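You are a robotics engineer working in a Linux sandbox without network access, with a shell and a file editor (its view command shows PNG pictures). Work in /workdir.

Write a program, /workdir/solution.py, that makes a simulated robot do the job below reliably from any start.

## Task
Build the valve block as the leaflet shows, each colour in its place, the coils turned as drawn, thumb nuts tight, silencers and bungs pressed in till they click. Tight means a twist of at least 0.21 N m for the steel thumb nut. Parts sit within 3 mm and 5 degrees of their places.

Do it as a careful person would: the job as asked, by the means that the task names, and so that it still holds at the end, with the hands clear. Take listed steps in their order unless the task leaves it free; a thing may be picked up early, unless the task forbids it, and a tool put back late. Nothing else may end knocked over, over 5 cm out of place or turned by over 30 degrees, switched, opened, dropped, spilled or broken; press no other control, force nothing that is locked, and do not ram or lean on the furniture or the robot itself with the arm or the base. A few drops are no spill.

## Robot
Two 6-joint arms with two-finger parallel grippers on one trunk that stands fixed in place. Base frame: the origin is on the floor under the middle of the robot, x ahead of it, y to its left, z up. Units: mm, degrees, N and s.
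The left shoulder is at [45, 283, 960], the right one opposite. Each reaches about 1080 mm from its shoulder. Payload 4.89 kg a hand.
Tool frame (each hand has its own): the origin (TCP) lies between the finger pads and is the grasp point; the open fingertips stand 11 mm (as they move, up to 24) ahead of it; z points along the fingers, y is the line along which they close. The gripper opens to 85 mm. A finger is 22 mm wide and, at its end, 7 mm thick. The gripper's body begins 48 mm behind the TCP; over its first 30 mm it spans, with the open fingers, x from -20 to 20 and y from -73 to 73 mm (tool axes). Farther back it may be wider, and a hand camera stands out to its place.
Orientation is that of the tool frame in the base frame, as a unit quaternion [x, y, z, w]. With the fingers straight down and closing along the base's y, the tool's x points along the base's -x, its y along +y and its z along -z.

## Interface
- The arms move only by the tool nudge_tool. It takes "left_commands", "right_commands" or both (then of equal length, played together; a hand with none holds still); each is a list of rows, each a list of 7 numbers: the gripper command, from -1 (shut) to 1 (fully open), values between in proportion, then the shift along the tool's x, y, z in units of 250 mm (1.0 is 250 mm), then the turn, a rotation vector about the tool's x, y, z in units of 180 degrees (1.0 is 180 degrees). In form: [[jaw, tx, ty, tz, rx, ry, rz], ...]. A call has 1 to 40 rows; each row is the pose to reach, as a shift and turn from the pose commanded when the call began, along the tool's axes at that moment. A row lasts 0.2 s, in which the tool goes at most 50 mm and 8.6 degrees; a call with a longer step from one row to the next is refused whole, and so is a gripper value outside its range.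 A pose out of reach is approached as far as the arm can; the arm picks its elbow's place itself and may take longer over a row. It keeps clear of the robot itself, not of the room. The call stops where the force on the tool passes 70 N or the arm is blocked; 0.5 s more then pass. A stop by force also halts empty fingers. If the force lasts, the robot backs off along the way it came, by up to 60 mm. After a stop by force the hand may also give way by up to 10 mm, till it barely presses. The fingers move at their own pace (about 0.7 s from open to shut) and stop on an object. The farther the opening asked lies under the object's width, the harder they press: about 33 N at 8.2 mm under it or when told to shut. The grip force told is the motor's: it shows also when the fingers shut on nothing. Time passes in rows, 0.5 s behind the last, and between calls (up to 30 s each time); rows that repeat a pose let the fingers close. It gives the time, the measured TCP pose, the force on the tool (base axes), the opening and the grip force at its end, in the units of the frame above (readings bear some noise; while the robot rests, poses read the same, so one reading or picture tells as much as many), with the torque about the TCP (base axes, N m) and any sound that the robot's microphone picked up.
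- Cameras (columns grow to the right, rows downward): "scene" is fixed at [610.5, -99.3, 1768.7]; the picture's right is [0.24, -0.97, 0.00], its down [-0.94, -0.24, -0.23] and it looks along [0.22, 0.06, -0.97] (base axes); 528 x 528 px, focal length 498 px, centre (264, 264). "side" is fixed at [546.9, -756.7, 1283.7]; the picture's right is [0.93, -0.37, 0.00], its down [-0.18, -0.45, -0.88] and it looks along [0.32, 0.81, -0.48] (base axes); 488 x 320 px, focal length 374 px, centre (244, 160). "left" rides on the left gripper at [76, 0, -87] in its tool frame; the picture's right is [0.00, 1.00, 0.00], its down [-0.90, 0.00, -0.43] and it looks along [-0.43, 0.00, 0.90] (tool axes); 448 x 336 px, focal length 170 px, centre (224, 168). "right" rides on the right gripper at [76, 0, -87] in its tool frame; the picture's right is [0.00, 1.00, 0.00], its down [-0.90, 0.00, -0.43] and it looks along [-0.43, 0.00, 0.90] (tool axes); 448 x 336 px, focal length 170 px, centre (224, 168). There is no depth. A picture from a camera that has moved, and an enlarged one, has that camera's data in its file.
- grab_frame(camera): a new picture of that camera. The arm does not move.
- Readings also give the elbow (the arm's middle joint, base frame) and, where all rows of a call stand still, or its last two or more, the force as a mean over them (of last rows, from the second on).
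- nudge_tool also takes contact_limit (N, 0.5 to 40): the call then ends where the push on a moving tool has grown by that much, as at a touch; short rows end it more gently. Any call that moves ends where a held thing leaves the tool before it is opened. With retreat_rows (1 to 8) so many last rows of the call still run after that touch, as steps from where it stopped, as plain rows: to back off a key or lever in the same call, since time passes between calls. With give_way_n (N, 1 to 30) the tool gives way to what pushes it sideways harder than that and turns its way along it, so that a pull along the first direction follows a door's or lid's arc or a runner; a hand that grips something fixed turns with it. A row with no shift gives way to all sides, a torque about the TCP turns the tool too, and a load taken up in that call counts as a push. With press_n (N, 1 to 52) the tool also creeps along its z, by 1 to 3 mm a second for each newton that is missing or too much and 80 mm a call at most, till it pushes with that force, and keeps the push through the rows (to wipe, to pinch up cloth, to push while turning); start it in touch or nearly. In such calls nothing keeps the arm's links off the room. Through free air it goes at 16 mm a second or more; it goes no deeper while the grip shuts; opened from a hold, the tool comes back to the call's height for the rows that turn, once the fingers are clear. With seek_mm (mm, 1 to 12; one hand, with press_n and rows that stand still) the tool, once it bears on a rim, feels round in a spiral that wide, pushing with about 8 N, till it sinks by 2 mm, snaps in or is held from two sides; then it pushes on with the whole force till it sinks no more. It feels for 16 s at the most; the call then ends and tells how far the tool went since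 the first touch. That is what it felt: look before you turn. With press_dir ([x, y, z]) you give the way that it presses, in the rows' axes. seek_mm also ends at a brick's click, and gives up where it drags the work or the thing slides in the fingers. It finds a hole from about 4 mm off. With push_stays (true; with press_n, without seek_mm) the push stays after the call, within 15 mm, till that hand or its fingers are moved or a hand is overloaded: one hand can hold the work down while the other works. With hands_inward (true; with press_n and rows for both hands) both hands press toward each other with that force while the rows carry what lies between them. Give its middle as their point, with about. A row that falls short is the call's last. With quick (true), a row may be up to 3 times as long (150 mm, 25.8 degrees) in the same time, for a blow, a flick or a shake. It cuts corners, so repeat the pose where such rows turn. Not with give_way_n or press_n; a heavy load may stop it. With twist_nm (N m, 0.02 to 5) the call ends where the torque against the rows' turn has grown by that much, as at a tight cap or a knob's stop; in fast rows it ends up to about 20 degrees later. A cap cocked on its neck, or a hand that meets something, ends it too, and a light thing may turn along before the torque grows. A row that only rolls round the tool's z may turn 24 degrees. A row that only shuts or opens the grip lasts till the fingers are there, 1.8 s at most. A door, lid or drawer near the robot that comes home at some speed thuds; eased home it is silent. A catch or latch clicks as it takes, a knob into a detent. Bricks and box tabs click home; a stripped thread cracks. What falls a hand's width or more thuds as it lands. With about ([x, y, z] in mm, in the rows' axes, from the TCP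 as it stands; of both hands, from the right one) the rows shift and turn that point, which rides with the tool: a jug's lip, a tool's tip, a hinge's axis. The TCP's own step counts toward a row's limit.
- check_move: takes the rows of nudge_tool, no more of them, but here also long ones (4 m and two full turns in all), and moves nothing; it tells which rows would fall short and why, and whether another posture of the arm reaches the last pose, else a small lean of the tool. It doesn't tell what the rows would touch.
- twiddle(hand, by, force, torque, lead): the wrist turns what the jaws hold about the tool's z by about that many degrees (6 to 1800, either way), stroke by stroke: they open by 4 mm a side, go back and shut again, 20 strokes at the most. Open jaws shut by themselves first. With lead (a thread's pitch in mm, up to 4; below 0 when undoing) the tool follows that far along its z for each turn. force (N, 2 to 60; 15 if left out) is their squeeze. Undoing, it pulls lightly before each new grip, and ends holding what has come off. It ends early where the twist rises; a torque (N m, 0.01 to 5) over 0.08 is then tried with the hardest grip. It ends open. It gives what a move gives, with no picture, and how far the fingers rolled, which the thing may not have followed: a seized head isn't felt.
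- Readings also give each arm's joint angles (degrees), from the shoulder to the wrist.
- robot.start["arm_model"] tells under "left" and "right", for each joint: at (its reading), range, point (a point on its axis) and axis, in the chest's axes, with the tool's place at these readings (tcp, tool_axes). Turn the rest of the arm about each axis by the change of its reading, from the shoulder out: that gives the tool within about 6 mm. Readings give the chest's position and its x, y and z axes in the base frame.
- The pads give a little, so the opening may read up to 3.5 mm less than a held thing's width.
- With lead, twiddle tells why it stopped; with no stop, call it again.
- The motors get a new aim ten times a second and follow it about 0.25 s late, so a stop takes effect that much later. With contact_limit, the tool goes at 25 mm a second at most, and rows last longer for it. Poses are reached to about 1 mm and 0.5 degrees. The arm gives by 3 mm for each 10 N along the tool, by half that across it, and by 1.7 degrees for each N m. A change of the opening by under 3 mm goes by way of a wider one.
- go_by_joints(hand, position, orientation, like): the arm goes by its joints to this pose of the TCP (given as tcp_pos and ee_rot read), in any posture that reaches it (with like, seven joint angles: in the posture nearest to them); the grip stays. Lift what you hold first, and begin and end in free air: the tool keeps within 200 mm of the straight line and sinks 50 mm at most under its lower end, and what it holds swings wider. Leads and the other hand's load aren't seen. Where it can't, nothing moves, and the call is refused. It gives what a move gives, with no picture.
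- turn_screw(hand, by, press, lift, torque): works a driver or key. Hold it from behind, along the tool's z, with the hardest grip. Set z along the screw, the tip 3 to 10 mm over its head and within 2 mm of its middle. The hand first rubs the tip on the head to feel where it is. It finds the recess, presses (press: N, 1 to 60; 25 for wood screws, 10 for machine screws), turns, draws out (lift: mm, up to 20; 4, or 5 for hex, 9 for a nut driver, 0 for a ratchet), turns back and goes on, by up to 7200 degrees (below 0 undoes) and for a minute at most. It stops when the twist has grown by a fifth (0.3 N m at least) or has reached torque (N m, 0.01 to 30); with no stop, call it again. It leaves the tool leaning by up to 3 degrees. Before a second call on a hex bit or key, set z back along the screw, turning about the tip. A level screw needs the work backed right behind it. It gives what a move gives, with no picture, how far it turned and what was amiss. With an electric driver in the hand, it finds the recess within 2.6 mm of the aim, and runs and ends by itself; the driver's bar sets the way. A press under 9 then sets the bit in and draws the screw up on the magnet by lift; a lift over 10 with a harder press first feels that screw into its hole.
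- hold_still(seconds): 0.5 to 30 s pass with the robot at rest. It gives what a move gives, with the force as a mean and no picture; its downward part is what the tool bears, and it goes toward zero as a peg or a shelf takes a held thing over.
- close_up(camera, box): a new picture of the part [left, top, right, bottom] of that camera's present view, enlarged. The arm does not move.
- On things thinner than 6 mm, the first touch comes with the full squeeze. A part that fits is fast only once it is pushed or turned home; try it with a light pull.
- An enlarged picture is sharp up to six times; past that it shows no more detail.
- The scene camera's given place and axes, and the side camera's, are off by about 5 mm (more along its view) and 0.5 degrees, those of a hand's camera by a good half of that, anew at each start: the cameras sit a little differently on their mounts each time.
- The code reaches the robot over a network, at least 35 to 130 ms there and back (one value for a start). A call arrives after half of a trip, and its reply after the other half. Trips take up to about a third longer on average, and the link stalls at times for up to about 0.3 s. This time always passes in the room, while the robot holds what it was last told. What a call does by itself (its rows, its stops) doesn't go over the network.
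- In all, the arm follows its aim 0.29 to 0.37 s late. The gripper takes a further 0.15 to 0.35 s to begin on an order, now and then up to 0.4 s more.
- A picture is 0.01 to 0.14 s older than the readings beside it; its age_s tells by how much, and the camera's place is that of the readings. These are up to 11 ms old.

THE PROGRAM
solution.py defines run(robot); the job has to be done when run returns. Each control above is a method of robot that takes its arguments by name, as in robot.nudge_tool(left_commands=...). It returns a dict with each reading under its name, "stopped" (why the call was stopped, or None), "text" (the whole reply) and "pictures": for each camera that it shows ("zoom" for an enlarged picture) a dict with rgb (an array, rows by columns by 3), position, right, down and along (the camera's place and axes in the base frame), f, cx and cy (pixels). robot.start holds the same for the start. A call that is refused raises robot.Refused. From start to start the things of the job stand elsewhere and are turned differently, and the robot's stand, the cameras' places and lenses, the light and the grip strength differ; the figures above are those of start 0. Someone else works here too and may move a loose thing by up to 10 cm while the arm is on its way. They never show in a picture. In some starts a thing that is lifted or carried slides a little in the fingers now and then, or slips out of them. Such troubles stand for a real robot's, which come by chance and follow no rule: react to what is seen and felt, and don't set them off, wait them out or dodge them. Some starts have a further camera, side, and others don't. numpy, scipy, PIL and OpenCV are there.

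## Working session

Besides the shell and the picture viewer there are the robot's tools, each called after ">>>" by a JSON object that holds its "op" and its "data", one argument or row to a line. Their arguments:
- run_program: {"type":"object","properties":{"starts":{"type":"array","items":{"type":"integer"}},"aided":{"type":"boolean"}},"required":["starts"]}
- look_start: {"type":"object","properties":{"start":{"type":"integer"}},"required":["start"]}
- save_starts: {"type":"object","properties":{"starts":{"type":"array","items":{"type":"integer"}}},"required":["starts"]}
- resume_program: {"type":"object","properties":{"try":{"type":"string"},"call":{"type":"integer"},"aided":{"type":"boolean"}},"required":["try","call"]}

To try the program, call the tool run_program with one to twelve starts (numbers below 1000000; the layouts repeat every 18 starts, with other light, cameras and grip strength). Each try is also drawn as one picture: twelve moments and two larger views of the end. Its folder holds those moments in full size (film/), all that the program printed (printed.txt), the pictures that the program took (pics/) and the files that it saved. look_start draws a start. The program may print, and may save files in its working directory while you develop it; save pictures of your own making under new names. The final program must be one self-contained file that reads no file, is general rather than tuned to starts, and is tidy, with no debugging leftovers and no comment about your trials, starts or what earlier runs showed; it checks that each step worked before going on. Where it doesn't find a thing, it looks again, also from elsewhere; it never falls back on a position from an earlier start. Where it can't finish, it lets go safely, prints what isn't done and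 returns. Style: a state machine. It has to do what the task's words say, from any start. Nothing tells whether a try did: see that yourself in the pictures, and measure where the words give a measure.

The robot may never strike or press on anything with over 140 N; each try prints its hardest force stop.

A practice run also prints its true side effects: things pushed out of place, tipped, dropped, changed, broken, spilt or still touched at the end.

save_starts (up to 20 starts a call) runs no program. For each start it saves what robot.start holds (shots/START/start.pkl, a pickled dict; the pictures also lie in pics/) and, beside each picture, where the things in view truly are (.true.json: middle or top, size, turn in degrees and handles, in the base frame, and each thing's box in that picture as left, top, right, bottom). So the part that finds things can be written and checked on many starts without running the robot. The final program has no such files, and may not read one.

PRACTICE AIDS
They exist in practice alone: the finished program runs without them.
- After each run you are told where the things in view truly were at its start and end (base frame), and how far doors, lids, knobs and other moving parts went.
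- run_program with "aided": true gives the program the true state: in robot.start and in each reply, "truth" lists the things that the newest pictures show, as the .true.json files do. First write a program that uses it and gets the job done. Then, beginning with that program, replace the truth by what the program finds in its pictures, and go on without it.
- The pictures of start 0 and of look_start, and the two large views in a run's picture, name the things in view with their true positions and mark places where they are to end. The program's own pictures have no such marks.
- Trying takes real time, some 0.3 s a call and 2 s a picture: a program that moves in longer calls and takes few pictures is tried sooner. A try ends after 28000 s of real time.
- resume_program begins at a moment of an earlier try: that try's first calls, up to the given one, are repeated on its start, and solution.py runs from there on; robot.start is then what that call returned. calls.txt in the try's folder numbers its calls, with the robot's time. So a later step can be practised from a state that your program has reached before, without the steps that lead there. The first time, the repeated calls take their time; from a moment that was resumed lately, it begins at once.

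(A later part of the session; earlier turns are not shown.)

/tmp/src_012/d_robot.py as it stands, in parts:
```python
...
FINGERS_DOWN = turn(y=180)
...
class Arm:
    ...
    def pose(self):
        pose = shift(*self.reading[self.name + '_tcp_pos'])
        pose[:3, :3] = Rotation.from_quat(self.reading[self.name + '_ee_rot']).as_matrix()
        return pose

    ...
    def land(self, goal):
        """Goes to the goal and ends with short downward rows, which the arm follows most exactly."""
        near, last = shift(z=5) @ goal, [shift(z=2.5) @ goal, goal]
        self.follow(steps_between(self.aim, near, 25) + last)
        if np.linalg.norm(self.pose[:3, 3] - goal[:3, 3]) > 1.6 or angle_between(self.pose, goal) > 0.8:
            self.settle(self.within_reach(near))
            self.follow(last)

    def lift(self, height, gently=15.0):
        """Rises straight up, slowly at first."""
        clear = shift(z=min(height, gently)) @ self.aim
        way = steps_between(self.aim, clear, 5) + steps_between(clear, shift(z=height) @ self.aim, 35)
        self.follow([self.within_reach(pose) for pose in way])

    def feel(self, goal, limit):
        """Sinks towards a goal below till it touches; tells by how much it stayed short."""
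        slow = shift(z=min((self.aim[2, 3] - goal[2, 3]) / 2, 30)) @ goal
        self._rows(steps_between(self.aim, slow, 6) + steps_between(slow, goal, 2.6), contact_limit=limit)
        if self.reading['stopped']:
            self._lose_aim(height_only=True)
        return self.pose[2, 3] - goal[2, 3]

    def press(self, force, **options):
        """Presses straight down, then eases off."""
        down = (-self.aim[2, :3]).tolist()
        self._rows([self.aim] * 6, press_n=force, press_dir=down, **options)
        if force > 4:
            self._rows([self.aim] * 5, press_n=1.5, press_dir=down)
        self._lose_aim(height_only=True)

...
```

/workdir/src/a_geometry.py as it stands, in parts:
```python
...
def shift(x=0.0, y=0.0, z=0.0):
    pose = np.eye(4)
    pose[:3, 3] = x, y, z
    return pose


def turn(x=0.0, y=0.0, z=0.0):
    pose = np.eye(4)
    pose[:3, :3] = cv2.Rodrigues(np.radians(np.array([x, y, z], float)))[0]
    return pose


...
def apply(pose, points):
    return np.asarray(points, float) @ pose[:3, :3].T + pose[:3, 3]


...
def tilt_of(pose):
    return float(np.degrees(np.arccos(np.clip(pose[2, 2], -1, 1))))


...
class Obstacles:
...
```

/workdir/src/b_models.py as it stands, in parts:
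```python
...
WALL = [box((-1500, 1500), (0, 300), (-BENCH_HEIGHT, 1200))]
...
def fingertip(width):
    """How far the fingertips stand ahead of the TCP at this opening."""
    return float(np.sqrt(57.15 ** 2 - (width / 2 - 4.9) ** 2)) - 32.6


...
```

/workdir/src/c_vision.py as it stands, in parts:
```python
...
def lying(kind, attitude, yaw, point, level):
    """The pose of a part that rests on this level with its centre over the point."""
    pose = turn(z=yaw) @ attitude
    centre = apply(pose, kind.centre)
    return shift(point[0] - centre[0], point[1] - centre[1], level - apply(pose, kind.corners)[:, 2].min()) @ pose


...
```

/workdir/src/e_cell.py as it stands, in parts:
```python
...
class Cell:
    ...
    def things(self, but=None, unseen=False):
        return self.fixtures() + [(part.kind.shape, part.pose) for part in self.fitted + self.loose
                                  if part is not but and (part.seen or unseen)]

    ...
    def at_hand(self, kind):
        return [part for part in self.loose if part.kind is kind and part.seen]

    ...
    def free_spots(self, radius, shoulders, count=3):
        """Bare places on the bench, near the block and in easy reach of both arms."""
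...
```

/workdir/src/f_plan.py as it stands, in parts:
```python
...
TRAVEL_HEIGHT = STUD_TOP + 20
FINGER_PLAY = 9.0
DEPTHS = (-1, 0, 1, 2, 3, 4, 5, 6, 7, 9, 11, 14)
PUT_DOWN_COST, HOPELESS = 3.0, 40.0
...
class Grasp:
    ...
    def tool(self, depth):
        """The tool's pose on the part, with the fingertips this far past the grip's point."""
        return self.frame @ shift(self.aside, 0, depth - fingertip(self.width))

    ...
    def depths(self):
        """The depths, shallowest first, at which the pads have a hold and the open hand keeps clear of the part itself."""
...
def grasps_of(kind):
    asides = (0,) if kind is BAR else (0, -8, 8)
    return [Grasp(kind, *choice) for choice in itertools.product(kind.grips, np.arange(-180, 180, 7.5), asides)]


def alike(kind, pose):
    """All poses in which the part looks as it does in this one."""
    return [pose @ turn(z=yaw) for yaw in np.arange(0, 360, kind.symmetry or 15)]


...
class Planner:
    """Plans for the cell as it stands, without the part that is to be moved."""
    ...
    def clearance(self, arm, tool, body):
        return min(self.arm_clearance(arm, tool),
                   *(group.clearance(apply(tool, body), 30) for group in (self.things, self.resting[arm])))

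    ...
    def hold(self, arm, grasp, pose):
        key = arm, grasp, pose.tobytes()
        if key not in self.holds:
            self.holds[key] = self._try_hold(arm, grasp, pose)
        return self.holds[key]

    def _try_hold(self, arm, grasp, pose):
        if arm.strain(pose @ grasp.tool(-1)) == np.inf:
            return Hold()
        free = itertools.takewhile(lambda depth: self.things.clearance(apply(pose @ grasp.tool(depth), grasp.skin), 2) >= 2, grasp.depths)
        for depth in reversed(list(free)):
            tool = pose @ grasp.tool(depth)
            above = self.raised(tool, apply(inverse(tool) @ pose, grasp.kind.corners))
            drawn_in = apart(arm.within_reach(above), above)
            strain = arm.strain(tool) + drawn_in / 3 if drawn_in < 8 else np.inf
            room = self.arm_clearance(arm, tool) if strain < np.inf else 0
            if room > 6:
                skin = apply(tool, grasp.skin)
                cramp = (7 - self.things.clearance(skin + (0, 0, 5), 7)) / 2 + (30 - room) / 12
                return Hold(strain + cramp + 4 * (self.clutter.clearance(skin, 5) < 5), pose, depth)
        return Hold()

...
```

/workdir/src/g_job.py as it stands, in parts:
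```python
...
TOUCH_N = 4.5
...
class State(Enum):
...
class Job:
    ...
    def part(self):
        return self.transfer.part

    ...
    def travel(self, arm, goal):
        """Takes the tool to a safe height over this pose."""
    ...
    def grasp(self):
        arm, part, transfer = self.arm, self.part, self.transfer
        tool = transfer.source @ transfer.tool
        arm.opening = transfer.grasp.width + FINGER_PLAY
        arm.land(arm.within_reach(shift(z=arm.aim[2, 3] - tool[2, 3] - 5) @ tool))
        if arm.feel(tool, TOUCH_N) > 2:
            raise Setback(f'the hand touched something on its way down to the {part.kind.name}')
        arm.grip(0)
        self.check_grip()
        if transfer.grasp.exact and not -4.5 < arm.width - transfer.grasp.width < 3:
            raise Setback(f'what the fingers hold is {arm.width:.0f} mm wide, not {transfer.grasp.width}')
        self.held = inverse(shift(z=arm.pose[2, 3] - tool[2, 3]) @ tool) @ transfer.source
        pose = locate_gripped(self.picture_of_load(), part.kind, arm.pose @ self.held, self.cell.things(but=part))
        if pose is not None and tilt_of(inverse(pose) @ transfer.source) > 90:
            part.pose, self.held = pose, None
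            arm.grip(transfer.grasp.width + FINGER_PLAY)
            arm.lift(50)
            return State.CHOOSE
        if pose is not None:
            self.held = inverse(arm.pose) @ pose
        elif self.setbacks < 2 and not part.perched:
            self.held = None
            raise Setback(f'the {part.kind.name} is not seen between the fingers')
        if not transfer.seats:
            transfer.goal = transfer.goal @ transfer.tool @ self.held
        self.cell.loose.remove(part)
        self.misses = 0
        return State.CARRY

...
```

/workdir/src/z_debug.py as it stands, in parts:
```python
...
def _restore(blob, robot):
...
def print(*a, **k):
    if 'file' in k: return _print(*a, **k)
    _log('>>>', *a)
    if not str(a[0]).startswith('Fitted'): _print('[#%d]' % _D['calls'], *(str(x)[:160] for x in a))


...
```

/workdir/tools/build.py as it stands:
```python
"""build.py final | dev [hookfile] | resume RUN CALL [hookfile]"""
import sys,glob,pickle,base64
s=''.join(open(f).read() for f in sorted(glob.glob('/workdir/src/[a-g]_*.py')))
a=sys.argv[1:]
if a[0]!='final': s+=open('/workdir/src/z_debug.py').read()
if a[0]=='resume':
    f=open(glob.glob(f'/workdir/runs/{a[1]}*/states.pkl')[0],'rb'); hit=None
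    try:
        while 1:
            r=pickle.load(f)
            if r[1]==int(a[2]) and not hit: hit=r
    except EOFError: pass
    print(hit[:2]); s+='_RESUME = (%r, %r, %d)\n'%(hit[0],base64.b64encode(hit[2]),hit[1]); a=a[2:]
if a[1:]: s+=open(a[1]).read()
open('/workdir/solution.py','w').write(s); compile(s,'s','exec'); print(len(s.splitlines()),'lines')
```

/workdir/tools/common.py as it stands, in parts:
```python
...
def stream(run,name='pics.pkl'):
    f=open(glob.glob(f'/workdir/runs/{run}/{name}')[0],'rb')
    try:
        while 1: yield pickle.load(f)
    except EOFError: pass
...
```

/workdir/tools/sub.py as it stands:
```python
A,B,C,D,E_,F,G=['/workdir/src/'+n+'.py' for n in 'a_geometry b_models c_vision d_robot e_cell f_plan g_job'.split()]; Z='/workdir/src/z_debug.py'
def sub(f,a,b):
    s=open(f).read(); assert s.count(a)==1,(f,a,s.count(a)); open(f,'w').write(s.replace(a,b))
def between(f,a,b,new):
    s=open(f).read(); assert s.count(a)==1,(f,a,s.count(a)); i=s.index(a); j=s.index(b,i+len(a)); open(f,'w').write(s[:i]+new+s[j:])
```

```bash
cd /workdir; diff /tmp/src_012/f_plan.py src/f_plan.py | head -80; grep -n "SILENCER = " -A3 /tmp/src_012/b_models.py
cat > /tmp/t.py <<'E'
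exec(open('/workdir/tools/common.py').read())
blobs={}
for s,c,b in stream('012_start30','states.pkl'):
    if s=='CHOOSE': blobs.setdefault(len(_restore(b,None).cell.fitted),b)
for st in (11,13):
  j=_restore(blobs[st],None); kind,seat=j.due; cell=j.cell; part=cell.at_hand(kind)[0]
  part.pose=lying(kind,kind.attitudes[0],-90,apply(cell.block,(0,-200,0)),cell.level)
  print(kind.name, part.pose[:3,2], part.pose[:3,3])
  P=Planner(cell,j.arms,part)
  for g in grasps_of(kind):
    if not g.exact: continue
    ang=180-tilt_of(g.frame)
    if 15<ang<70 and g.frame[0,2]>0:
        ok=[]
        for p in alike(kind,part.pose):
            t=p@g.frame
            if abs(t[2,1])<.05 and t[2,2]<0:
                ok.append((round(180-tilt_of(t)),[round(P.things.clearance(apply(p@g.tool(d),g.skin),9),1) for d in DEPTHS[:6]]))
        h=min((P.hold(a,g,q) for q in alike(kind,seat) for a in j.arms),key=lambda h:h.cost)
        print(g.width,g.cost,g.aside,round(ang),g.depths[:1],g.depths[-1:],ok,'put %.1f'%h.cost,h.depth)
E
python /tmp/t.py
```

```text
6a7
> DEPTHS = (-1, 0, 1, 2, 3, 4, 5, 6, 7, 9, 11, 14)
17c18
<     """A grip with the hand tilted by `angle` about the line along which the fingers close."""
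---
>     """A grip with the hand tilted by `angle` about the line along which the fingers close, `aside` from the pads' middle."""
19,20c20,22
<     def __init__(self, kind, grip, angle):
<         self.kind, self.width, self.cost, self.exact = kind, grip.width, grip.cost, grip.exact
---
>     def __init__(self, kind, grip, angle, aside):
>         self.kind, self.width, self.exact, self.aside = kind, grip.width, grip.exact, aside
>         self.cost = grip.cost + abs(aside) / 2
21a24
>         self.tips = self.frame @ shift(aside, 0, DEPTHS[0])
25c28
<         return self.frame @ shift(z=depth - fingertip(self.width))
---
>         return self.frame @ shift(self.aside, 0, depth - fingertip(self.width))
35,36c38,43
<         """The depths, shallowest first, at which the open hand keeps clear of the part itself."""
<         part, skin = Obstacles([(self.kind.shape, UPRIGHT)]), hand_skin(self.width + FINGER_PLAY)
---
>         """The depths, shallowest first, at which the pads have a hold and the open hand keeps clear of the part itself."""
>         part, skin, least = Obstacles([(self.kind.shape, UPRIGHT)]), hand_skin(self.width + FINGER_PLAY), DEPTHS[0]
>         if not self.kind.symmetry:
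>             ends = self.kind.shape[0].corners[[0, -1]] * (0, 0, 1)
>             axis = apply(inverse(self.frame), np.linspace(*ends, 20))
>             least = axis[np.abs(axis[:, 0] - self.aside) < 9, 2].min(initial=np.inf) + 3
38c45
<                                         (-1, 0, 1, 2, 3, 4, 5, 6, 7, 9, 11, 14)))
---
>                                         (depth for depth in DEPTHS if depth >= least)))
43c50,51
<     return [Grasp(kind, grip, angle) for grip in kind.grips for angle in np.arange(-180, 180, 7.5)]
---
>     asides = (0,) if kind is BAR else (0, -8, 8)
>     return [Grasp(kind, *choice) for choice in itertools.product(kind.grips, np.arange(-180, 180, 7.5), asides)]
81c89
<         self.things = Obstacles([*cell.things(but=part, unseen=True), *to_come], cell.level)
---
>         self.things = Obstacles([*cell.things(but=part, unseen=True), (WALL, cell.wall), *to_come], cell.level)
111c119
<                 return poses[1:]
---
>                 return poses
113a122,139
>     def lowered(self, arm, way, body):
>         """A raised way in short steps and as low as it can go, for a load that would roll far if it fell."""
>         def free(pose, margin):
>             return arm.strain(pose) < np.inf and self.clearance(arm, pose, body) > margin
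> 
>         way = way[:1] + [pose for ends in zip(way, way[1:]) for pose in steps_between(*ends, 22)]
>         aside = unit(np.cross(way[-1][:3, 3] - way[0][:3, 3], (0, 0, 1)))
>         options = []
>         for bulge in (0, -60, 60, -120, 120):
>             poses = [shift(*aside * bulge * np.sin(phase)) @ pose for phase, pose in zip(np.linspace(0, np.pi, len(way)), way)]
>             if not bulge or all(free(pose, 15) and self.cell.inland(pose) > 90 for pose in poses[1:-1]):
>                 sinks = [max(itertools.takewhile(lambda sink: free(shift(z=-sink) @ pose, 22), range(10, 101, 10)), default=0)
>                          for pose in poses]
>                 sinks = ndimage.grey_erosion(sinks, structure=[-60, -30, 0, 0, 0, -30, -60], mode='nearest')
>                 options.append((abs(bulge) / 10 - sinks.mean(), [shift(z=-sink) @ pose for sink, pose in zip(sinks, poses)]))
>         poses = min(options, key=lambda option: option[0])[1]
>         return poses[:1] + [pose for ends in zip(poses, poses[1:]) for pose in steps_between(*ends, 30)]
> 
121c147,148
<             if cost < np.inf and self.clearance(arm, tool, body) > 18:
---
>             on_known_ground = apart(tool, self.cell.block) < WORK_RADIUS - 80 or apart(tool, UPRIGHT) < 600
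>             if cost < np.inf and on_known_ground and self.clearance(arm, tool, body) > 18:
174c201
<             _, across, along = np.einsum('pi,gij->jgp', np.array(poses)[:, 2, :3], frames)
---
>             sideways, across, along, height = np.einsum('pi,gij->jgp', np.array(poses)[:, 2], tips)
176c203,204
<             return np.where((np.abs(across) < 0.3) & (along < -0.45), costs, np.inf)
---
>             over_bench = height - 11 * np.abs(sideways) - spans * np.abs(across) > self.cell.level + 2
>             return np.where(over_bench & (np.abs(across) < 0.3) & (along < -0.35), costs, np.inf)
178c206,207
113:SILENCER = Kind('silencer',
114-                [rod(0, 0, (20.7, 40.2), 6.8, 'bronze', STANDING, 5.3), rod(0, 0, (12.3, 20.6), 7.8, 'brass', FOOT),
115-                 rod(0, 0, (0.8, 12.3), 3.7, 'brass', (0.3, 1, 0))],
116-                'bronze', [Grip(16, (0, 0, 18.5))], (turn(x=95),), entry=12, push=20, symmetry=0, clicks=True)
silencer [-0.99 -0.   -0.12] [ 695.81 -325.61  750.51]
16 0.0 0 68 [0] [14] [(30, [np.float64(3.5), np.float64(2.7), np.float64(1.8), np.float64(0.9), np.float64(0.1), np.float64(-0.8)])] put inf 0.0
16 4.0 -8 68 [-1] [14] [(30, [np.float64(-0.4), np.float64(-1.3), np.float64(-2.1), np.float64(-3.0), np.float64(-3.9), np.float64(-4.7)])] put inf 0.0
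16 4.0 8 68 [] [] [(30, [np.float64(7.5), np.float64(6.6), np.float64(5.7), np.float64(4.9), np.float64(4.0), np.float64(3.1)])] put inf 0.0
16 0.0 0 60 [-1] [14] [(37, [np.float64(2.3), np.float64(1.5), np.float64(0.7), np.float64(-0.1), np.float64(-0.9), np.float64(-1.7)])] put inf 0.0
16 4.0 -8 60 [-1] [14] [(37, [np.float64(-2.5), np.float64(-3.3), np.float64(-4.1), np.float64(-4.9), np.float64(-5.7), np.float64(-6.5)])] put 0.0 4
16 4.0 8 60 [] [] [(37, [np.float64(7.1), np.float64(6.3), np.float64(5.5), np.float64(4.7), np.float64(3.9), np.float64(3.1)])] put inf 0.0
16 0.0 0 52 [-1] [14] [(44, [np.float64(1.1), np.float64(0.4), np.float64(-0.3), np.float64(-1.0), np.float64(-1.8), np.float64(-2.5)])] put inf 0.0
16 4.0 -8 52 [-1] [14] [(44, [np.float64(-4.5), np.float64(-5.2), np.float64(-5.9), np.float64(-6.6), np.float64(-7.4), np.float64(-8.1)])] put 0.0 3
16 4.0 8 52 [] [] [(44, [np.float64(6.7), np.float64(6.0), np.float64(5.3), np.float64(4.6), np.float64(3.9), np.float64(3.1)])] put inf 0.0
16 0.0 0 45 [-1] [14] [(52, [np.float64(0.0), np.float64(-0.6), np.float64(-1.2), np.float64(-1.8), np.float64(-2.4), np.float64(-3.0)])] put inf 0.0
16 4.0 -8 45 [-1] [14] [(52, [np.float64(-6.3), np.float64(-6.9), np.float64(-7.5), np.float64(-8.1), np.float64(-8.7), np.float64(-9.3)])] put 0.0 3
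16 4.0 8 45 [] [] [(52, [np.float64(6.3), np.float64(5.7), np.float64(5.1), np.float64(4.5), np.float64(3.9), np.float64(3.3)])] put inf 0.0
16 0.0 0 38 [-1] [14] [(59, [np.float64(-0.9), np.float64(-1.4), np.float64(-1.9), np.float64(-2.4), np.float64(-2.9), np.float64(-3.4)])] put inf 0.0
16 4.0 -8 38 [-1] [14] [(59, [np.float64(-7.8), np.float64(-8.3), np.float64(-8.8), np.float64(-9.3), np.float64(-9.8), np.float64(-10.3)])] put 0.0 3
16 4.0 8 38 [] [] [(59, [np.float64(6.0), np.float64(5.5), np.float64(5.0), np.float64(4.5), np.float64(4.0), np.float64(3.5)])] put inf 0.0
16 0.0 0 30 [-1] [14] [(67, [np.float64(-2.6), np.float64(-3.0), np.float64(-3.4), np.float64(-3.8), np.float64(-4.2), np.float64(-4.6)])] put 0.0 -1
16 4.0 -8 30 [-1] [14] [(67, [np.float64(-10.0), np.float64(-10.4), np.float64(-10.8), np.float64(-11.2), np.float64(-11.6), np.float64(-12.0)])] put 0.0 3
16 4.0 8 30 [] [] [(67, [np.float64(4.7), np.float64(4.3), np.float64(3.9), np.float64(3.6), np.float64(3.2), np.float64(2.8)])] put inf 0.0
16 0.0 0 22 [-1] [14] [(74, [np.float64(-18.0), np.float64(-18.2), np.float64(-18.5), np.float64(-18.8), np.float64(-19.0), np.float64(-19.3)])] put 0.0 0
16 4.0 -8 22 [-1] [14] [(74, [np.float64(-25.7), np.float64(-25.9), np.float64(-26.2), np.float64(-26.5), np.float64(-26.7), np.float64(-27.0)])] put 0.0 3
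16 4.0 8 22 [1] [14] [(74, [np.float64(-10.2), np.float64(-10.5), np.float64(-10.8), np.float64(-11.0), np.float64(-11.3), np.float64(-11.6)])] put inf 0.0
14 4.0 0 68 [0] [14] [(30, [np.float64(2.5), np.float64(1.6), np.float64(0.8), np.float64(-0.1), np.float64(-1.0), np.float64(-1.8)])] put inf 0.0
14 8.0 -8 68 [-1] [14] [(30, [np.float64(-1.4), np.float64(-2.3), np.float64(-3.2), np.float64(-4.0), np.float64(-4.9), np.float64(-5.8)])] put inf 0.0
14 8.0 8 68 [3] [14] [(30, [np.float64(6.5), np.float64(5.6), np.float64(4.7), np.float64(3.8), np.float64(3.0), np.float64(2.1)])] put inf 0.0
14 4.0 0 60 [-1] [14] [(37, [np.float64(1.2), np.float64(0.4), np.float64(-0.4), np.float64(-1.2), np.float64(-2.0), np.float64(-2.8)])] put 0.0 7
14 8.0 -8 60 [-1] [14] [(37, [np.float64(-3.6), np.float64(-4.4), np.float64(-5.2), np.float64(-6.0), np.float64(-6.8), np.float64(-7.6)])] put 0.3 14
14 8.0 8 60 [3] [14] [(37, [np.float64(6.1), np.float64(5.3), np.float64(4.5), np.float64(3.7), np.float64(2.9), np.float64(2.1)])] put inf 0.0
14 4.0 0 52 [-1] [14] [(44, [np.float64(0.1), np.float64(-0.7), np.float64(-1.4), np.float64(-2.1), np.float64(-2.8), np.float64(-3.5)])] put 0.0 7
14 8.0 -8 52 [-1] [14] [(44, [np.float64(-5.5), np.float64(-6.3), np.float64(-7.0), np.float64(-7.7), np.float64(-8.4), np.float64(-9.1)])] put 0.9 14
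14 8.0 8 52 [3] [14] [(44, [np.float64(5.7), np.float64(5.0), np.float64(4.2), np.float64(3.5), np.float64(2.8), np.float64(2.1)])] put inf 0.0
14 4.0 0 45 [-1] [14] [(52, [np.float64(-1.0), np.float64(-1.6), np.float64(-2.2), np.float64(-2.8), np.float64(-3.5), np.float64(-4.1)])] put 0.0 7
14 8.0 -8 45 [-1] [14] [(52, [np.float64(-7.3), np.float64(-7.9), np.float64(-8.5), np.float64(-9.1), np.float64(-9.8), np.float64(-10.4)])] put 1.2 14
14 8.0 8 45 [3] [14] [(52, [np.float64(5.3), np.float64(4.7), np.float64(4.1), np.float64(3.5), np.float64(2.8), np.float64(2.2)])] put inf 0.0
14 4.0 0 38 [-1] [14] [(59, [np.float64(-1.9), np.float64(-2.4), np.float64(-2.9), np.float64(-3.4), np.float64(-3.9), np.float64(-4.4)])] put 0.0 7
14 8.0 -8 38 [-1] [14] [(59, [np.float64(-8.8), np.float64(-9.3), np.float64(-9.8), np.float64(-10.3), np.float64(-10.8), np.float64(-11.3)])] put 1.3 14
14 8.0 8 38 [3] [14] [(59, [np.float64(5.0), np.float64(4.5), np.float64(4.0), np.float64(3.5), np.float64(3.0), np.float64(2.4)])] put inf 0.0
14 4.0 0 30 [-1] [14] [(67, [np.float64(-3.7), np.float64(-4.0), np.float64(-4.4), np.float64(-4.8), np.float64(-5.2), np.float64(-5.6)])] put 0.0 9
14 8.0 -8 30 [-1] [14] [(67, [np.float64(-11.0), np.float64(-11.4), np.float64(-11.8), np.float64(-12.2), np.float64(-12.6), np.float64(-13.0)])] put 0.5 11
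14 8.0 8 30 [2] [14] [(67, [np.float64(3.7), np.float64(3.3), np.float64(2.9), np.float64(2.5), np.float64(2.1), np.float64(1.8)])] put 0.0 4
14 4.0 0 22 [-1] [14] [(74, [np.float64(-19.0), np.float64(-19.2), np.float64(-19.5), np.float64(-19.8), np.float64(-20.0), np.float64(-20.3)])] put 0.0 9
14 8.0 -8 22 [-1] [14] [(74, [np.float64(-26.7), np.float64(-27.0), np.float64(-27.2), np.float64(-27.5), np.float64(-27.8), np.float64(-28.0)])] put 0.2 11
14 8.0 8 22 [2] [14] [(74, [np.float64(-11.3), np.float64(-11.5), np.float64(-11.8), np.float64(-12.1), np.float64(-12.3), np.float64(-12.6)])] put 0.0 6
bung [-1. -0.  0.] [ 685.44 -325.61  747.05]
14 0.0 0 68 [1] [14] [(22, [np.float64(3.6), np.float64(2.7), np.float64(1.8), np.float64(0.8), np.float64(-0.1), np.float64(-1.0)])] put inf 0.0
14 4.0 -8 68 [1] [14] [(22, [np.float64(0.5), np.float64(-0.4), np.float64(-1.3), np.float64(-2.2), np.float64(-3.2), np.float64(-4.1)])] put inf 0.0
14 4.0 8 68 [3] [14] [(22, [np.float64(6.7), np.float64(5.7), np.float64(4.8), np.float64(3.9), np.float64(3.0), np.float64(2.0)])] put inf 0.0
14 0.0 0 60 [0] [14] [(30, [np.float64(2.3), np.float64(1.4), np.float64(0.5), np.float64(-0.3), np.float64(-1.2), np.float64(-2.1)])] put inf 0.0
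14 4.0 -8 60 [0] [14] [(30, [np.float64(-1.7), np.float64(-2.6), np.float64(-3.5), np.float64(-4.3), np.float64(-5.2), np.float64(-6.1)])] put 0.0 9
14 4.0 8 60 [3] [14] [(30, [np.float64(6.3), np.float64(5.4), np.float64(4.5), np.float64(3.7), np.float64(2.8), np.float64(1.9)])] put inf 0.0
14 0.0 0 52 [0] [14] [(37, [np.float64(1.0), np.float64(0.2), np.float64(-0.6), np.float64(-1.4), np.float64(-2.2), np.float64(-3.0)])] put inf 0.0
14 4.0 -8 52 [0] [14] [(37, [np.float64(-3.9), np.float64(-4.7), np.float64(-5.5), np.float64(-6.3), np.float64(-7.1), np.float64(-7.9)])] put 0.0 7
14 4.0 8 52 [3] [14] [(37, [np.float64(5.9), np.float64(5.1), np.float64(4.3), np.float64(3.5), np.float64(2.7), np.float64(1.9)])] put inf 0.0
14 0.0 0 45 [-1] [14] [(45, [np.float64(-0.2), np.float64(-0.9), np.float64(-1.6), np.float64(-2.3), np.float64(-3.0), np.float64(-3.7)])] put 0.0 -1
14 4.0 -8 45 [-1] [14] [(45, [np.float64(-5.8), np.float64(-6.6), np.float64(-7.3), np.float64(-8.0), np.float64(-8.7), np.float64(-9.4)])] put 0.0 7
14 4.0 8 45 [3] [14] [(45, [np.float64(5.5), np.float64(4.8), np.float64(4.1), np.float64(3.3), np.float64(2.6), np.float64(1.9)])] put inf 0.0
14 0.0 0 38 [-1] [14] [(52, [np.float64(-1.2), np.float64(-1.8), np.float64(-2.5), np.float64(-3.1), np.float64(-3.7), np.float64(-4.3)])] put 0.0 0
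14 4.0 -8 38 [-1] [14] [(52, [np.float64(-7.6), np.float64(-8.2), np.float64(-8.8), np.float64(-9.4), np.float64(-10.0), np.float64(-10.6)])] put 0.0 6
14 4.0 8 38 [2] [14] [(52, [np.float64(5.1), np.float64(4.5), np.float64(3.9), np.float64(3.3), np.float64(2.7), np.float64(2.1)])] put inf 0.0
14 0.0 0 30 [-1] [14] [(60, [np.float64(-2.1), np.float64(-2.6), np.float64(-3.1), np.float64(-3.6), np.float64(-4.1), np.float64(-4.6)])] put 0.0 2
14 4.0 -8 30 [-1] [14] [(60, [np.float64(-9.1), np.float64(-9.6), np.float64(-10.1), np.float64(-10.6), np.float64(-11.1), np.float64(-11.6)])] put 0.0 6
14 4.0 8 30 [2] [14] [(60, [np.float64(4.8), np.float64(4.3), np.float64(3.8), np.float64(3.3), np.float64(2.8), np.float64(2.3)])] put inf 0.0
14 0.0 0 22 [-1] [14] [(67, [np.float64(-4.9), np.float64(-5.2), np.float64(-5.6), np.float64(-6.0), np.float64(-6.4), np.float64(-6.8)])] put 0.0 3
14 4.0 -8 22 [-1] [14] [(67, [np.float64(-12.2), np.float64(-12.6), np.float64(-13.0), np.float64(-13.4), np.float64(-13.8), np.float64(-14.2)])] put 0.0 6
14 4.0 8 22 [1] [14] [(67, [np.float64(2.5), np.float64(2.2), np.float64(1.8), np.float64(1.4), np.float64(1.0), np.float64(0.6)])] put inf 0.0
14 4.0 0 68 [3] [14] [(22, [np.float64(3.6), np.float64(2.7), np.float64(1.8), np.float64(0.8), np.float64(-0.1), np.float64(-1.0)])] put inf 0.0
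14 8.0 -8 68 [3] [14] [(22, [np.float64(0.5), np.float64(-0.4), np.float64(-1.3), np.float64(-2.2), np.float64(-3.2), np.float64(-4.1)])] put inf 0.0
14 8.0 8 68 [3] [14] [(22, [np.float64(6.7), np.float64(5.7), np.float64(4.8), np.float64(3.9), np.float64(3.0), np.float64(2.0)])] put inf 0.0
14 4.0 0 60 [3] [14] [(30, [np.float64(2.3), np.float64(1.4), np.float64(0.5), np.float64(-0.3), np.float64(-1.2), np.float64(-2.1)])] put 0.0 7
14 8.0 -8 60 [3] [14] [(30, [np.float64(-1.7), np.float64(-2.6), np.float64(-3.5), np.float64(-4.3), np.float64(-5.2), np.float64(-6.1)])] put 0.3 14
14 8.0 8 60 [3] [14] [(30, [np.float64(6.3), np.float64(5.4), np.float64(4.5), np.float64(3.7), np.float64(2.8), np.float64(1.9)])] put inf 0.0
14 4.0 0 52 [3] [14] [(37, [np.float64(1.0), np.float64(0.2), np.float64(-0.6), np.float64(-1.4), np.float64(-2.2), np.float64(-3.0)])] put 0.0 7
14 8.0 -8 52 [3] [14] [(37, [np.float64(-3.9), np.float64(-4.7), np.float64(-5.5), np.float64(-6.3), np.float64(-7.1), np.float64(-7.9)])] put 0.9 14
14 8.0 8 52 [3] [14] [(37, [np.float64(5.9), np.float64(5.1), np.float64(4.3), np.float64(3.5), np.float64(2.7), np.float64(1.9)])] put inf 0.0
14 4.0 0 45 [3] [14] [(45, [np.float64(-0.2), np.float64(-0.9), np.float64(-1.6), np.float64(-2.3), np.float64(-3.0), np.float64(-3.7)])] put 0.0 7
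14 8.0 -8 45 [3] [14] [(45, [np.float64(-5.8), np.float64(-6.6), np.float64(-7.3), np.float64(-8.0), np.float64(-8.7), np.float64(-9.4)])] put 1.2 14
14 8.0 8 45 [3] [14] [(45, [np.float64(5.5), np.float64(4.8), np.float64(4.1), np.float64(3.3), np.float64(2.6), np.float64(1.9)])] put inf 0.0
14 4.0 0 38 [3] [14] [(52, [np.float64(-1.2), np.float64(-1.8), np.float64(-2.5), np.float64(-3.1), np.float64(-3.7), np.float64(-4.3)])] put 0.0 7
14 8.0 -8 38 [3] [14] [(52, [np.float64(-7.6), np.float64(-8.2), np.float64(-8.8), np.float64(-9.4), np.float64(-10.0), np.float64(-10.6)])] put 1.3 14
14 8.0 8 38 [3] [14] [(52, [np.float64(5.1), np.float64(4.5), np.float64(3.9), np.float64(3.3), np.float64(2.7), np.float64(2.1)])] put inf 0.0
14 4.0 0 30 [3] [14] [(60, [np.float64(-2.1), np.float64(-2.6), np.float64(-3.1), np.float64(-3.6), np.float64(-4.1), np.float64(-4.6)])] put 0.0 9
14 8.0 -8 30 [3] [14] [(60, [np.float64(-9.1), np.float64(-9.6), np.float64(-10.1), np.float64(-10.6), np.float64(-11.1), np.float64(-11.6)])] put 0.5 11
14 8.0 8 30 [3] [14] [(60, [np.float64(4.8), np.float64(4.3), np.float64(3.8), np.float64(3.3), np.float64(2.8), np.float64(2.3)])] put 0.0 4
14 4.0 0 22 [3] [14] [(67, [np.float64(-4.9), np.float64(-5.2), np.float64(-5.6), np.float64(-6.0), np.float64(-6.4), np.float64(-6.8)])] put 0.0 9
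14 8.0 -8 22 [3] [14] [(67, [np.float64(-12.2), np.float64(-12.6), np.float64(-13.0), np.float64(-13.4), np.float64(-13.8), np.float64(-14.2)])] put 0.4 11
14 8.0 8 22 [3] [14] [(67, [np.float64(2.5), np.float64(2.2), np.float64(1.8), np.float64(1.4), np.float64(1.0), np.float64(0.6)])] put 0.0 6
```

```bash
cd /workdir; cat > exp/touch.py <<'E'
def _hook(job, state):
    if state is not State.CHOOSE: return
    cell = job.cell; spot = cell.free_spots(70, [a.shoulder for a in job.arms])[0]
    arm = job.arms[0 if spot[1] > 0 else 1]
    print('spot', spot, 'level', cell.level, arm.block[2, 3])
    for tilt in (0, 22, 45, 60):
        out = []
        for w in (14, 23, 37) if tilt in (0, 45) else (14,):
            R = shift(*spot) @ turn(y=-tilt) @ FINGERS_DOWN @ turn(z=180 * 0)
            tips = np.array([(x, 0, fingertip(w)) for x in (-11, 11)])
            tool = shift(z=740 - apply(R, tips)[:, 2].min()) @ R
            if not out: job.travel(arm, tool)
            arm.opening = w
            arm.land(shift(z=10) @ tool)
            arm.feel(shift(z=-8) @ tool, 3)
            z1 = apply(arm.pose, tips)[:, 2].min() - 740; f1 = arm.reading[arm.name + '_force'][2]
            arm.press(2)
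            out.append('w%d/%.0f: touch %.1f (%.0fN) eased %.1f (%.1fN)' % (w, arm.width, z1, f1, apply(arm.pose, tips)[:, 2].min() - 740, arm.reading[arm.name + '_force'][2]))
            arm.lift(10)
        print(tilt, *out)
    return State.DONE
E
python tools/build.py dev exp/touch.py
```

```text
2328 lines
```

>>> {"op": "run_program", "data": {
  "starts": [0,12],
  "aided": true
}}

```text
start 0: the program ran to its end; ended at 165 s after 99 calls; force stops 0; side effects: none; picture: runs/014_start0/film.png
truly, at the start (base frame, mm): red air valve middle [803.0, 288.0, 774.0], turned 169.0 degrees; solenoid coil middle [1007.0, -173.0, 753.0], turned -15.0 degrees; blue air valve middle [695.0, 83.0, 774.0], turned 166.0 degrees; solenoid coil middle [843.0, -190.0, 753.0], turned 70.0 degrees; blue air valve middle [1084.0, 219.0, 774.0], turned 22.0 degrees; solenoid coil middle [945.0, 63.0, 753.0], turned -61.0 degrees; green air valve middle [831.0, 198.0, 774.0], turned 146.0 degrees; solenoid coil middle [647.0, -210.0, 753.0], turned 122.0 degrees; yellow clamp bar middle [943.0, -240.0, 758.0], turned -90.0 degrees; steel thumb nut middle [881.0, -354.0, 747.0], turned -39.0 degrees; steel thumb nut middle [973.0, -9.0, 747.0], turned 99.0 degrees; bronze silencer middle [953.0, 319.0, 764.0], turned -90.0 degrees; bronze silencer middle [953.0, 273.0, 764.0], turned -90.0 degrees; orange port bung middle [953.0, 227.0, 758.0], turned -90.0 degrees; orange port bung middle [953.0, 181.0, 758.0], turned -90.0 degrees
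truly, at the end (base frame, mm): red air valve middle [803.0, 288.0, 774.0], turned 169.0 degrees; solenoid coil middle [1007.0, -173.0, 753.0], turned -15.0 degrees; blue air valve middle [695.0, 83.0, 774.0], turned 166.0 degrees; solenoid coil middle [843.0, -190.0, 753.0], turned 70.0 degrees; blue air valve middle [1084.0, 219.0, 774.0], turned 22.0 degrees; solenoid coil middle [945.0, 63.0, 753.0], turned -61.0 degrees; green air valve middle [831.0, 198.0, 774.0], turned 146.0 degrees; solenoid coil middle [647.0, -210.0, 753.0], turned 122.0 degrees; yellow clamp bar middle [943.0, -240.0, 758.0], turned -90.0 degrees; steel thumb nut middle [881.0, -354.0, 747.0], turned -39.0 degrees; steel thumb nut middle [973.0, -9.0, 747.0], turned 99.0 degrees; bronze silencer middle [953.0, 319.0, 764.0], turned -90.0 degrees; bronze silencer middle [953.0, 273.0, 764.0], turned -90.0 degrees; orange port bung middle [953.0, 227.0, 758.0], turned -90.0 degrees; orange port bung middle [953.0, 181.0, 758.0], turned -90.0 degrees
[#54] spot [685.  -19.3 740.5] level 740.4897965355236 740.4897965355236
[#68] 0 w14/15: touch -0.2 (1N) eased -0.3 (0.1N) w23/23: touch -0.2 (0N) eased -0.3 (2.2N) w37/37: touch -0.0 (0N) eased -0.0 (2.5N)
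[#75] 22 w14/15: touch -0.1 (0N) eased -0.1 (2.6N)
[#92] 45 w14/15: touch -0.2 (0N) eased -0.3 (2.3N) w23/23: touch -0.1 (2N) eased -0.1 (2.3N) w37/37: touch -0.1 (1N) eased -0.1 (2.6N)
[#99] 60 w14/14: touch -0.1 (1N) eased -0.1 (2.8N)
[#99] fitted 0 t 165.1 real 234

start 12: the program ran to its end; ended at 155 s after 97 calls; force stops 0; side effects: none; picture: runs/014_start12/film.png
truly, at the start (base frame, mm): red air valve middle [849.0, -108.0, 774.0], turned 65.0 degrees; solenoid coil middle [968.0, -136.0, 753.0], turned -21.0 degrees; blue air valve middle [655.0, -64.0, 774.0], turned -64.0 degrees; solenoid coil middle [881.0, -204.0, 753.0], turned 45.0 degrees; blue air valve middle [915.0, -25.0, 774.0], turned 15.0 degrees; solenoid coil middle [821.0, -407.0, 753.0], turned 22.0 degrees; green air valve middle [476.0, 27.0, 774.0], turned -53.0 degrees; solenoid coil middle [887.0, -502.0, 753.0], turned -151.0 degrees; yellow clamp bar middle [1049.0, -281.0, 758.0], turned -45.0 degrees; steel thumb nut middle [1010.0, -384.0, 747.0], turned 153.0 degrees; steel thumb nut middle [753.0, -289.0, 747.0], turned -52.0 degrees; bronze silencer middle [660.0, 122.0, 764.0], turned -45.0 degrees; bronze silencer middle [693.0, 89.0, 764.0], turned -45.0 degrees; orange port bung middle [725.0, 57.0, 758.0], turned -45.0 degrees; orange port bung middle [758.0, 24.0, 758.0], turned -45.0 degrees
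truly, at the end (base frame, mm): red air valve middle [849.0, -108.0, 774.0], turned 65.0 degrees; solenoid coil middle [968.0, -136.0, 753.0], turned -21.0 degrees; blue air valve middle [655.0, -64.0, 774.0], turned -64.0 degrees; solenoid coil middle [881.0, -204.0, 753.0], turned 45.0 degrees; blue air valve middle [915.0, -25.0, 774.0], turned 15.0 degrees; solenoid coil middle [821.0, -407.0, 753.0], turned 22.0 degrees; green air valve middle [476.0, 27.0, 774.0], turned -53.0 degrees; solenoid coil middle [887.0, -502.0, 753.0], turned -151.0 degrees; yellow clamp bar middle [1049.0, -281.0, 758.0], turned -45.0 degrees; steel thumb nut middle [1010.0, -384.0, 747.0], turned 153.0 degrees; steel thumb nut middle [753.0, -289.0, 747.0], turned -52.0 degrees; bronze silencer middle [660.0, 122.0, 764.0], turned -45.0 degrees; bronze silencer middle [693.0, 89.0, 764.0], turned -45.0 degrees; orange port bung middle [725.0, 57.0, 758.0], turned -45.0 degrees; orange port bung middle [758.0, 24.0, 758.0], turned -45.0 degrees
[#54] spot [ 621.6 -217.6  739.9] level 739.8934191309041 739.8934191309041
[#68] 0 w14/14: touch -0.2 (0N) eased -0.3 (3.3N) w23/23: touch -0.3 (0N) eased -0.3 (1.7N) w37/37: touch -0.0 (1N) eased -0.1 (2.1N)
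[#75] 22 w14/14: touch -0.1 (1N) eased -0.1 (2.0N)
[#90] 45 w14/14: touch -0.2 (1N) eased -0.3 (3.2N) w23/23: touch -0.2 (0N) eased -0.2 (2.6N) w37/37: touch 0.0 (-0N) eased 0.0 (3.0N)
[#97] 60 w14/14: touch 9.4 (3N) eased 9.9 (1.1N)
[#97] fitted 0 t 154.9 real 223
```

```bash
cd /workdir; tail -8 runs/014_start12/log.txt | cut -c1-260; ls runs/014_start12/film | tail -4
```

```text
   #92 nudge r 3 t147 [622.0, -216.2, 915.1] F [0.7, -0.4, 0.2] w 36.8  
   #93 go_by r 0 t148 [622.0, -217.8, 916.0] F [0.3, 0.3, 0.3] w 36.8  
   #94 nudge r 8 t150 [621.5, -217.1, 771.8] F [1.4, -0.5, 4.9] w 13.7  
   #95 nudge r 6 t151 [621.4, -217.2, 771.4] F [-0.4, 0.7, 2.9] w 13.7 {'contact_limit': 3} ["stopped in row 2 (right hand): the force on the tool changed by as much as was asked; the commanded pose now lies on the row's line, as far along as t"]
   #96 nudge r 6 t153 [621.2, -217.2, 771.9] F [-0.6, -0.5, 1.1] w 13.7 {'press_n': 2} 
   #97 nudge r 4 t155 [621.4, -217.5, 781.7] F [-0.5, 0.0, -1.1] w 13.7  
>>> 60 w14/14: touch 9.4 (3N) eased 9.9 (1.1N)
>>> fitted 0 t 154.9 real 223
08_106s.png
09_120s.png
10_142s.png
11_155s.png
```

View /workdir/runs/014_start12/film.png

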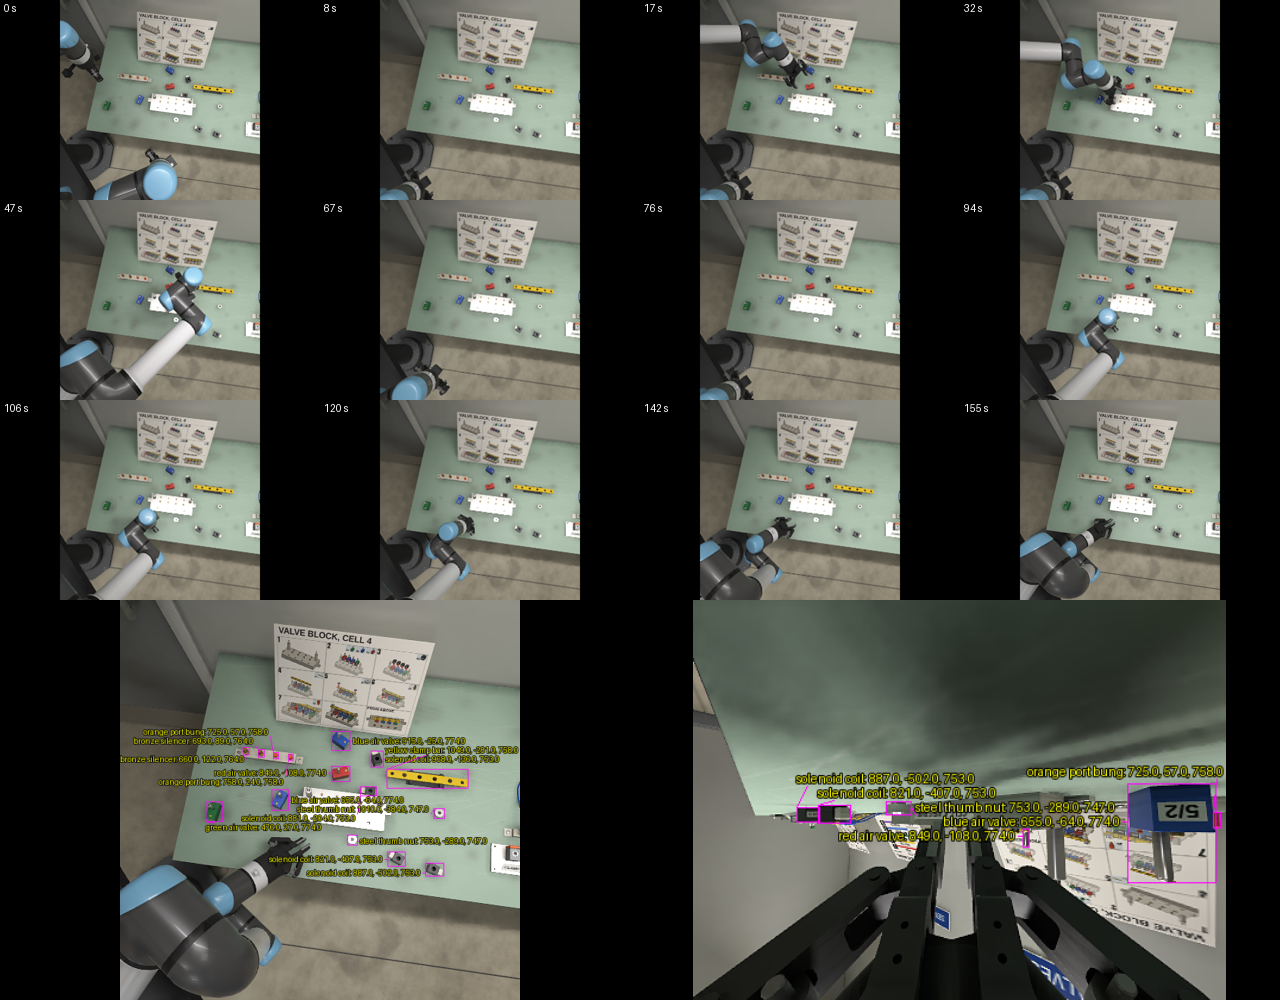

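```bash
cd /workdir; for r in 013_start55 013_start60 013_start62 013_start64; do grep -A5 "== GRASP" runs/$r/log.txt | grep -E "== GRASP|nudge . 1 " | sed -E 's/real [0-9]+//; s/.*nudge.* w /      w=/' | paste - - | grep -v "tilt 0/0" | cut -c1-170; done; sed -n '/^class Obstacles/,/^def /p' src/a_geometry.py
```

```text
== GRASP #60 t100  bung left w14 tilt 8/8 cost 0.4 [953.1 176.4 744.1] [779.9 -25.2 758.1] [-2.5  0.  40.3]	      w=13.7  
== GRASP #82 t144  bung left w14 tilt 15/15 cost 1.2 [953.7 130.3 744.1] [779.9 -25.2 758.1] [-5.3  0.  40.8]	      w=14.1  
== GRASP #106 t186  silencer left w16 tilt 8/8 cost 0.7 [953.3 222.  744.1] [779.8  26.8 758.1] [-2.8  0.  39.8]	      w=16.0  
== GRASP #126 t224  silencer left w16 tilt 8/8 cost 0.7 [953.7 268.1 744.1] [779.8  26.8 758.1] [-2.8  0.  39.8]	      w=16.0  
== GRASP #167 t303  bung left w14 tilt 60/30 cost 14.6 [755.9 123.2 746.7] [780.  -77.2 758.1] [-17.2   0.   40.8]	      w=13.6  
== GRASP #192 t358  bung right w14 tilt 15/0 cost 22.8 [964.  -99.9 747. ] [ 694.9 -143.9  747. ] [24.5  0.  21. ]	      w=0.0  ['stopped in row 1 (right hand): the held 
== GRASP #204 t390  bung right w14 tilt 15/0 cost 23.0 [971.4 -94.8 747. ] [ 694.9 -143.9  747. ] [24.5  0.  21. ]	      w=13.2  
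== GRASP #222 t432  bung right w14 tilt 60/30 cost 14.5 [ 693.6 -144.9  747.4] [780.  -77.2 758.1] [-17.2   0.   40.8]	      w=14.0  
== GRASP #247 t484  silencer left w16 tilt 3/3 cost 21.2 [874.8 147.1 749.8] [ 700.1 -134.8  749.8] [-19.3   0.   16. ]	      w=16.0  
== GRASP #268 t532  silencer right w14 tilt 58/38 cost 16.0 [ 693.4 -130.9  750.4] [ 780.2 -129.2  758.1] [-20.1   0.   40. ]	      w=12.4  
== GRASP #289 t577  silencer right w14 tilt 57/38 cost 18.7 [ 720.6 -149.9  749.8] [ 780.2 -129.2  758.1] [-20.1   0.   40. ]	      w=12.4  
== GRASP #434 t890  thumb nut right w28 tilt 52/38 cost 21.7 [777.3 106.1 755.1] [ 670.  -170.5  754.1] [-14.    0.  -11.3]	      w=27.2  
== GRASP #61 t96  bung left w14 tilt 8/8 cost 0.4 [953.2 226.1 744.5] [779.6  25.  758.5] [-2.5  0.  40.3]	      w=13.8  
== GRASP #81 t132  bung left w14 tilt 8/8 cost 0.4 [952.9 180.3 744.5] [779.6  25.  758.5] [-2.5  0.  40.3]	      w=13.8  
== GRASP #103 t164  silencer left w16 tilt 8/8 cost 0.7 [953.  272.  744.5] [779.6  77.  758.5] [-2.8  0.  39.8]	      w=15.4  
== GRASP #133 t206  silencer left w16 tilt 8/8 cost 0.7 [952.9 318.1 744.5] [779.6  77.  758.5] [-2.8  0.  39.8]	      w=16.2  
== GRASP #178 t298  bung left w14 tilt 60/30 cost 14.7 [681.2 142.4 747. ] [779.7 -27.  758.5] [-17.7   0.   41.6]	      w=13.9  
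== GRASP #57 t94  bung left w14 tilt 15/15 cost 1.2 [953.8  81.4 744. ] [780.4 -73.7 758. ] [-5.3  0.  40.8]	      w=13.8  
== GRASP #117 t193  bung left w14 tilt 15/15 cost 1.2 [953.5 127.6 744. ] [780.4 -73.7 758. ] [-5.3  0.  40.8]	      w=14.2  
== GRASP #139 t225  silencer left w16 tilt 8/8 cost 0.7 [953.4 173.3 744. ] [780.3 -21.7 758. ] [-2.8  0.  39.8]	      w=15.5  
== GRASP #203 t334  silencer left w16 tilt 8/8 cost 0.7 [953.4 219.2 744. ] [780.3 -21.7 758. ] [-2.8  0.  39.8]	      w=15.7  
== GRASP #146 t271  bung left w14 tilt 8/8 cost 21.3 [ 829.1 -104.2  747.1] [ 549.1 -168.8  747.1] [21.3  0.  23.8]	      w=13.5  
== GRASP #169 t323  bung right w14 tilt 60/30 cost 14.5 [ 548.7 -167.8  747.4] [ 782.8 -244.7  758.2] [-17.2   0.   40.8]	      w=0.2  
== GRASP #183 t363  bung right w14 tilt 52/38 cost 15.6 [ 469.8 -108.4  747.1] [ 782.8 -244.7  758.2] [-20.1   0.   40. ]	      w=13.7  
class Obstacles:
    def __init__(self, things, level=-np.inf):
        self.level = level
        self.solids = [(solid, inverse(pose)) for shape, pose in things for solid in shape]
        corners = [apply(pose, solid.corners) for shape, pose in things for solid in shape]
        self.lows = np.reshape([points.min(axis=0) for points in corners], (-1, 3))
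        self.highs = np.reshape([points.max(axis=0) for points in corners], (-1, 3))

    def clearance(self, points, enough):
        """The least distance of the points from anything, up to `enough`."""
        columns = points.T.copy()
        lowest, highest = columns.min(axis=1), columns.max(axis=1)
        least = min(enough, lowest[2] - self.level)
        lows, highs = self.lows - least, self.highs + least
        for number in np.flatnonzero(((lows < highest) & (highs > lowest)).all(axis=1)):
            near = points[((columns > lows[number, :, None]) & (columns < highs[number, :, None])).all(axis=0)]
            if len(near):
                solid, to_solid = self.solids[number]
                least = min(least, solid.distance(apply(to_solid, near)).min())
        return least
```

```bash
cd /workdir; cat > /tmp/p.py <<'E'
exec(open('/workdir/tools/sub.py').read())
sub(F,"""        self.things = Obstacles([*cell.things(but=part, unseen=True), (WALL, cell.wall), *to_come], cell.level)
""","""        # To get round a thin part that lies on its side, the fingertips go right down to the bench.
        floor = cell.level - (MARGIN if part and not part.kind.symmetry else 0)
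        self.things = Obstacles([*cell.things(but=part, unseen=True), (WALL, cell.wall), *to_come], floor)
""")
sub(F,"FINGER_PLAY = 9.0\n","FINGER_PLAY, MARGIN = 9.0, 2.0\n")
sub(F,"""        free = itertools.takewhile(lambda depth: self.things.clearance(apply(pose @ grasp.tool(depth), grasp.skin), 2) >= 2, grasp.depths)
""","""        free = itertools.takewhile(lambda depth: self.things.clearance(apply(pose @ grasp.tool(depth), grasp.skin), MARGIN) >= MARGIN,
                                   grasp.depths)
""")
sub(F,"> self.cell.level + 2\n","> self.things.level + MARGIN\n")
sub(G,"""        if arm.feel(tool, TOUCH_N) > 2:
""","""        to_touch = 1.5 * (apply(tool, transfer.grasp.skin)[:, 2].min() < self.cell.level + 1.2)
        if arm.feel(shift(z=-to_touch) @ tool, TOUCH_N) > 2 + to_touch:
""")
E
python /tmp/p.py; (timeout 500 python tools/t5.py 012_start30 11,9 8 > /tmp/o1 2>&1 &  timeout 500 python tools/t5.py 012_start41 13,11 8 > /tmp/o2 2>&1; wait); cat /tmp/o1 /tmp/o2
```

```text
   silencer ok [ 172. -125.] att 0 yaw 289 gap 43 ['r w14 o0 44/52 c17']
012_start30 silencer 21122221 time mean 6.0 max 12.2
   thumb nut ok [  -7. -117.] att 1 yaw 48 gap 25 ['r w28 o0 38/52 c10', 'r w28 o0 0/0 c2']
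012_start30 thumb nut 22343223 time mean 3.2 max 6.2
   bung ok [-204.  178.] att 0 yaw 42 gap 38 ['l w14 o0 30/30 c24', 'l w14 o8 60/30 c16']
012_start41 bung 32323223 time mean 9.7 max 25.5
   silencer ok [ -4. 179.] att 0 yaw 103 gap 50 ['l w20 o8 53/53 c39', 'r w14 o0 44/52 c17']
   silencer FAIL [90. 37.] att 0 yaw 12 gap 2 []
   silencer FAIL [-14.  49.] att 0 yaw 138 gap 1 []
012_start41 silencer 22X222X1 time mean 7.4 max 11.3
```

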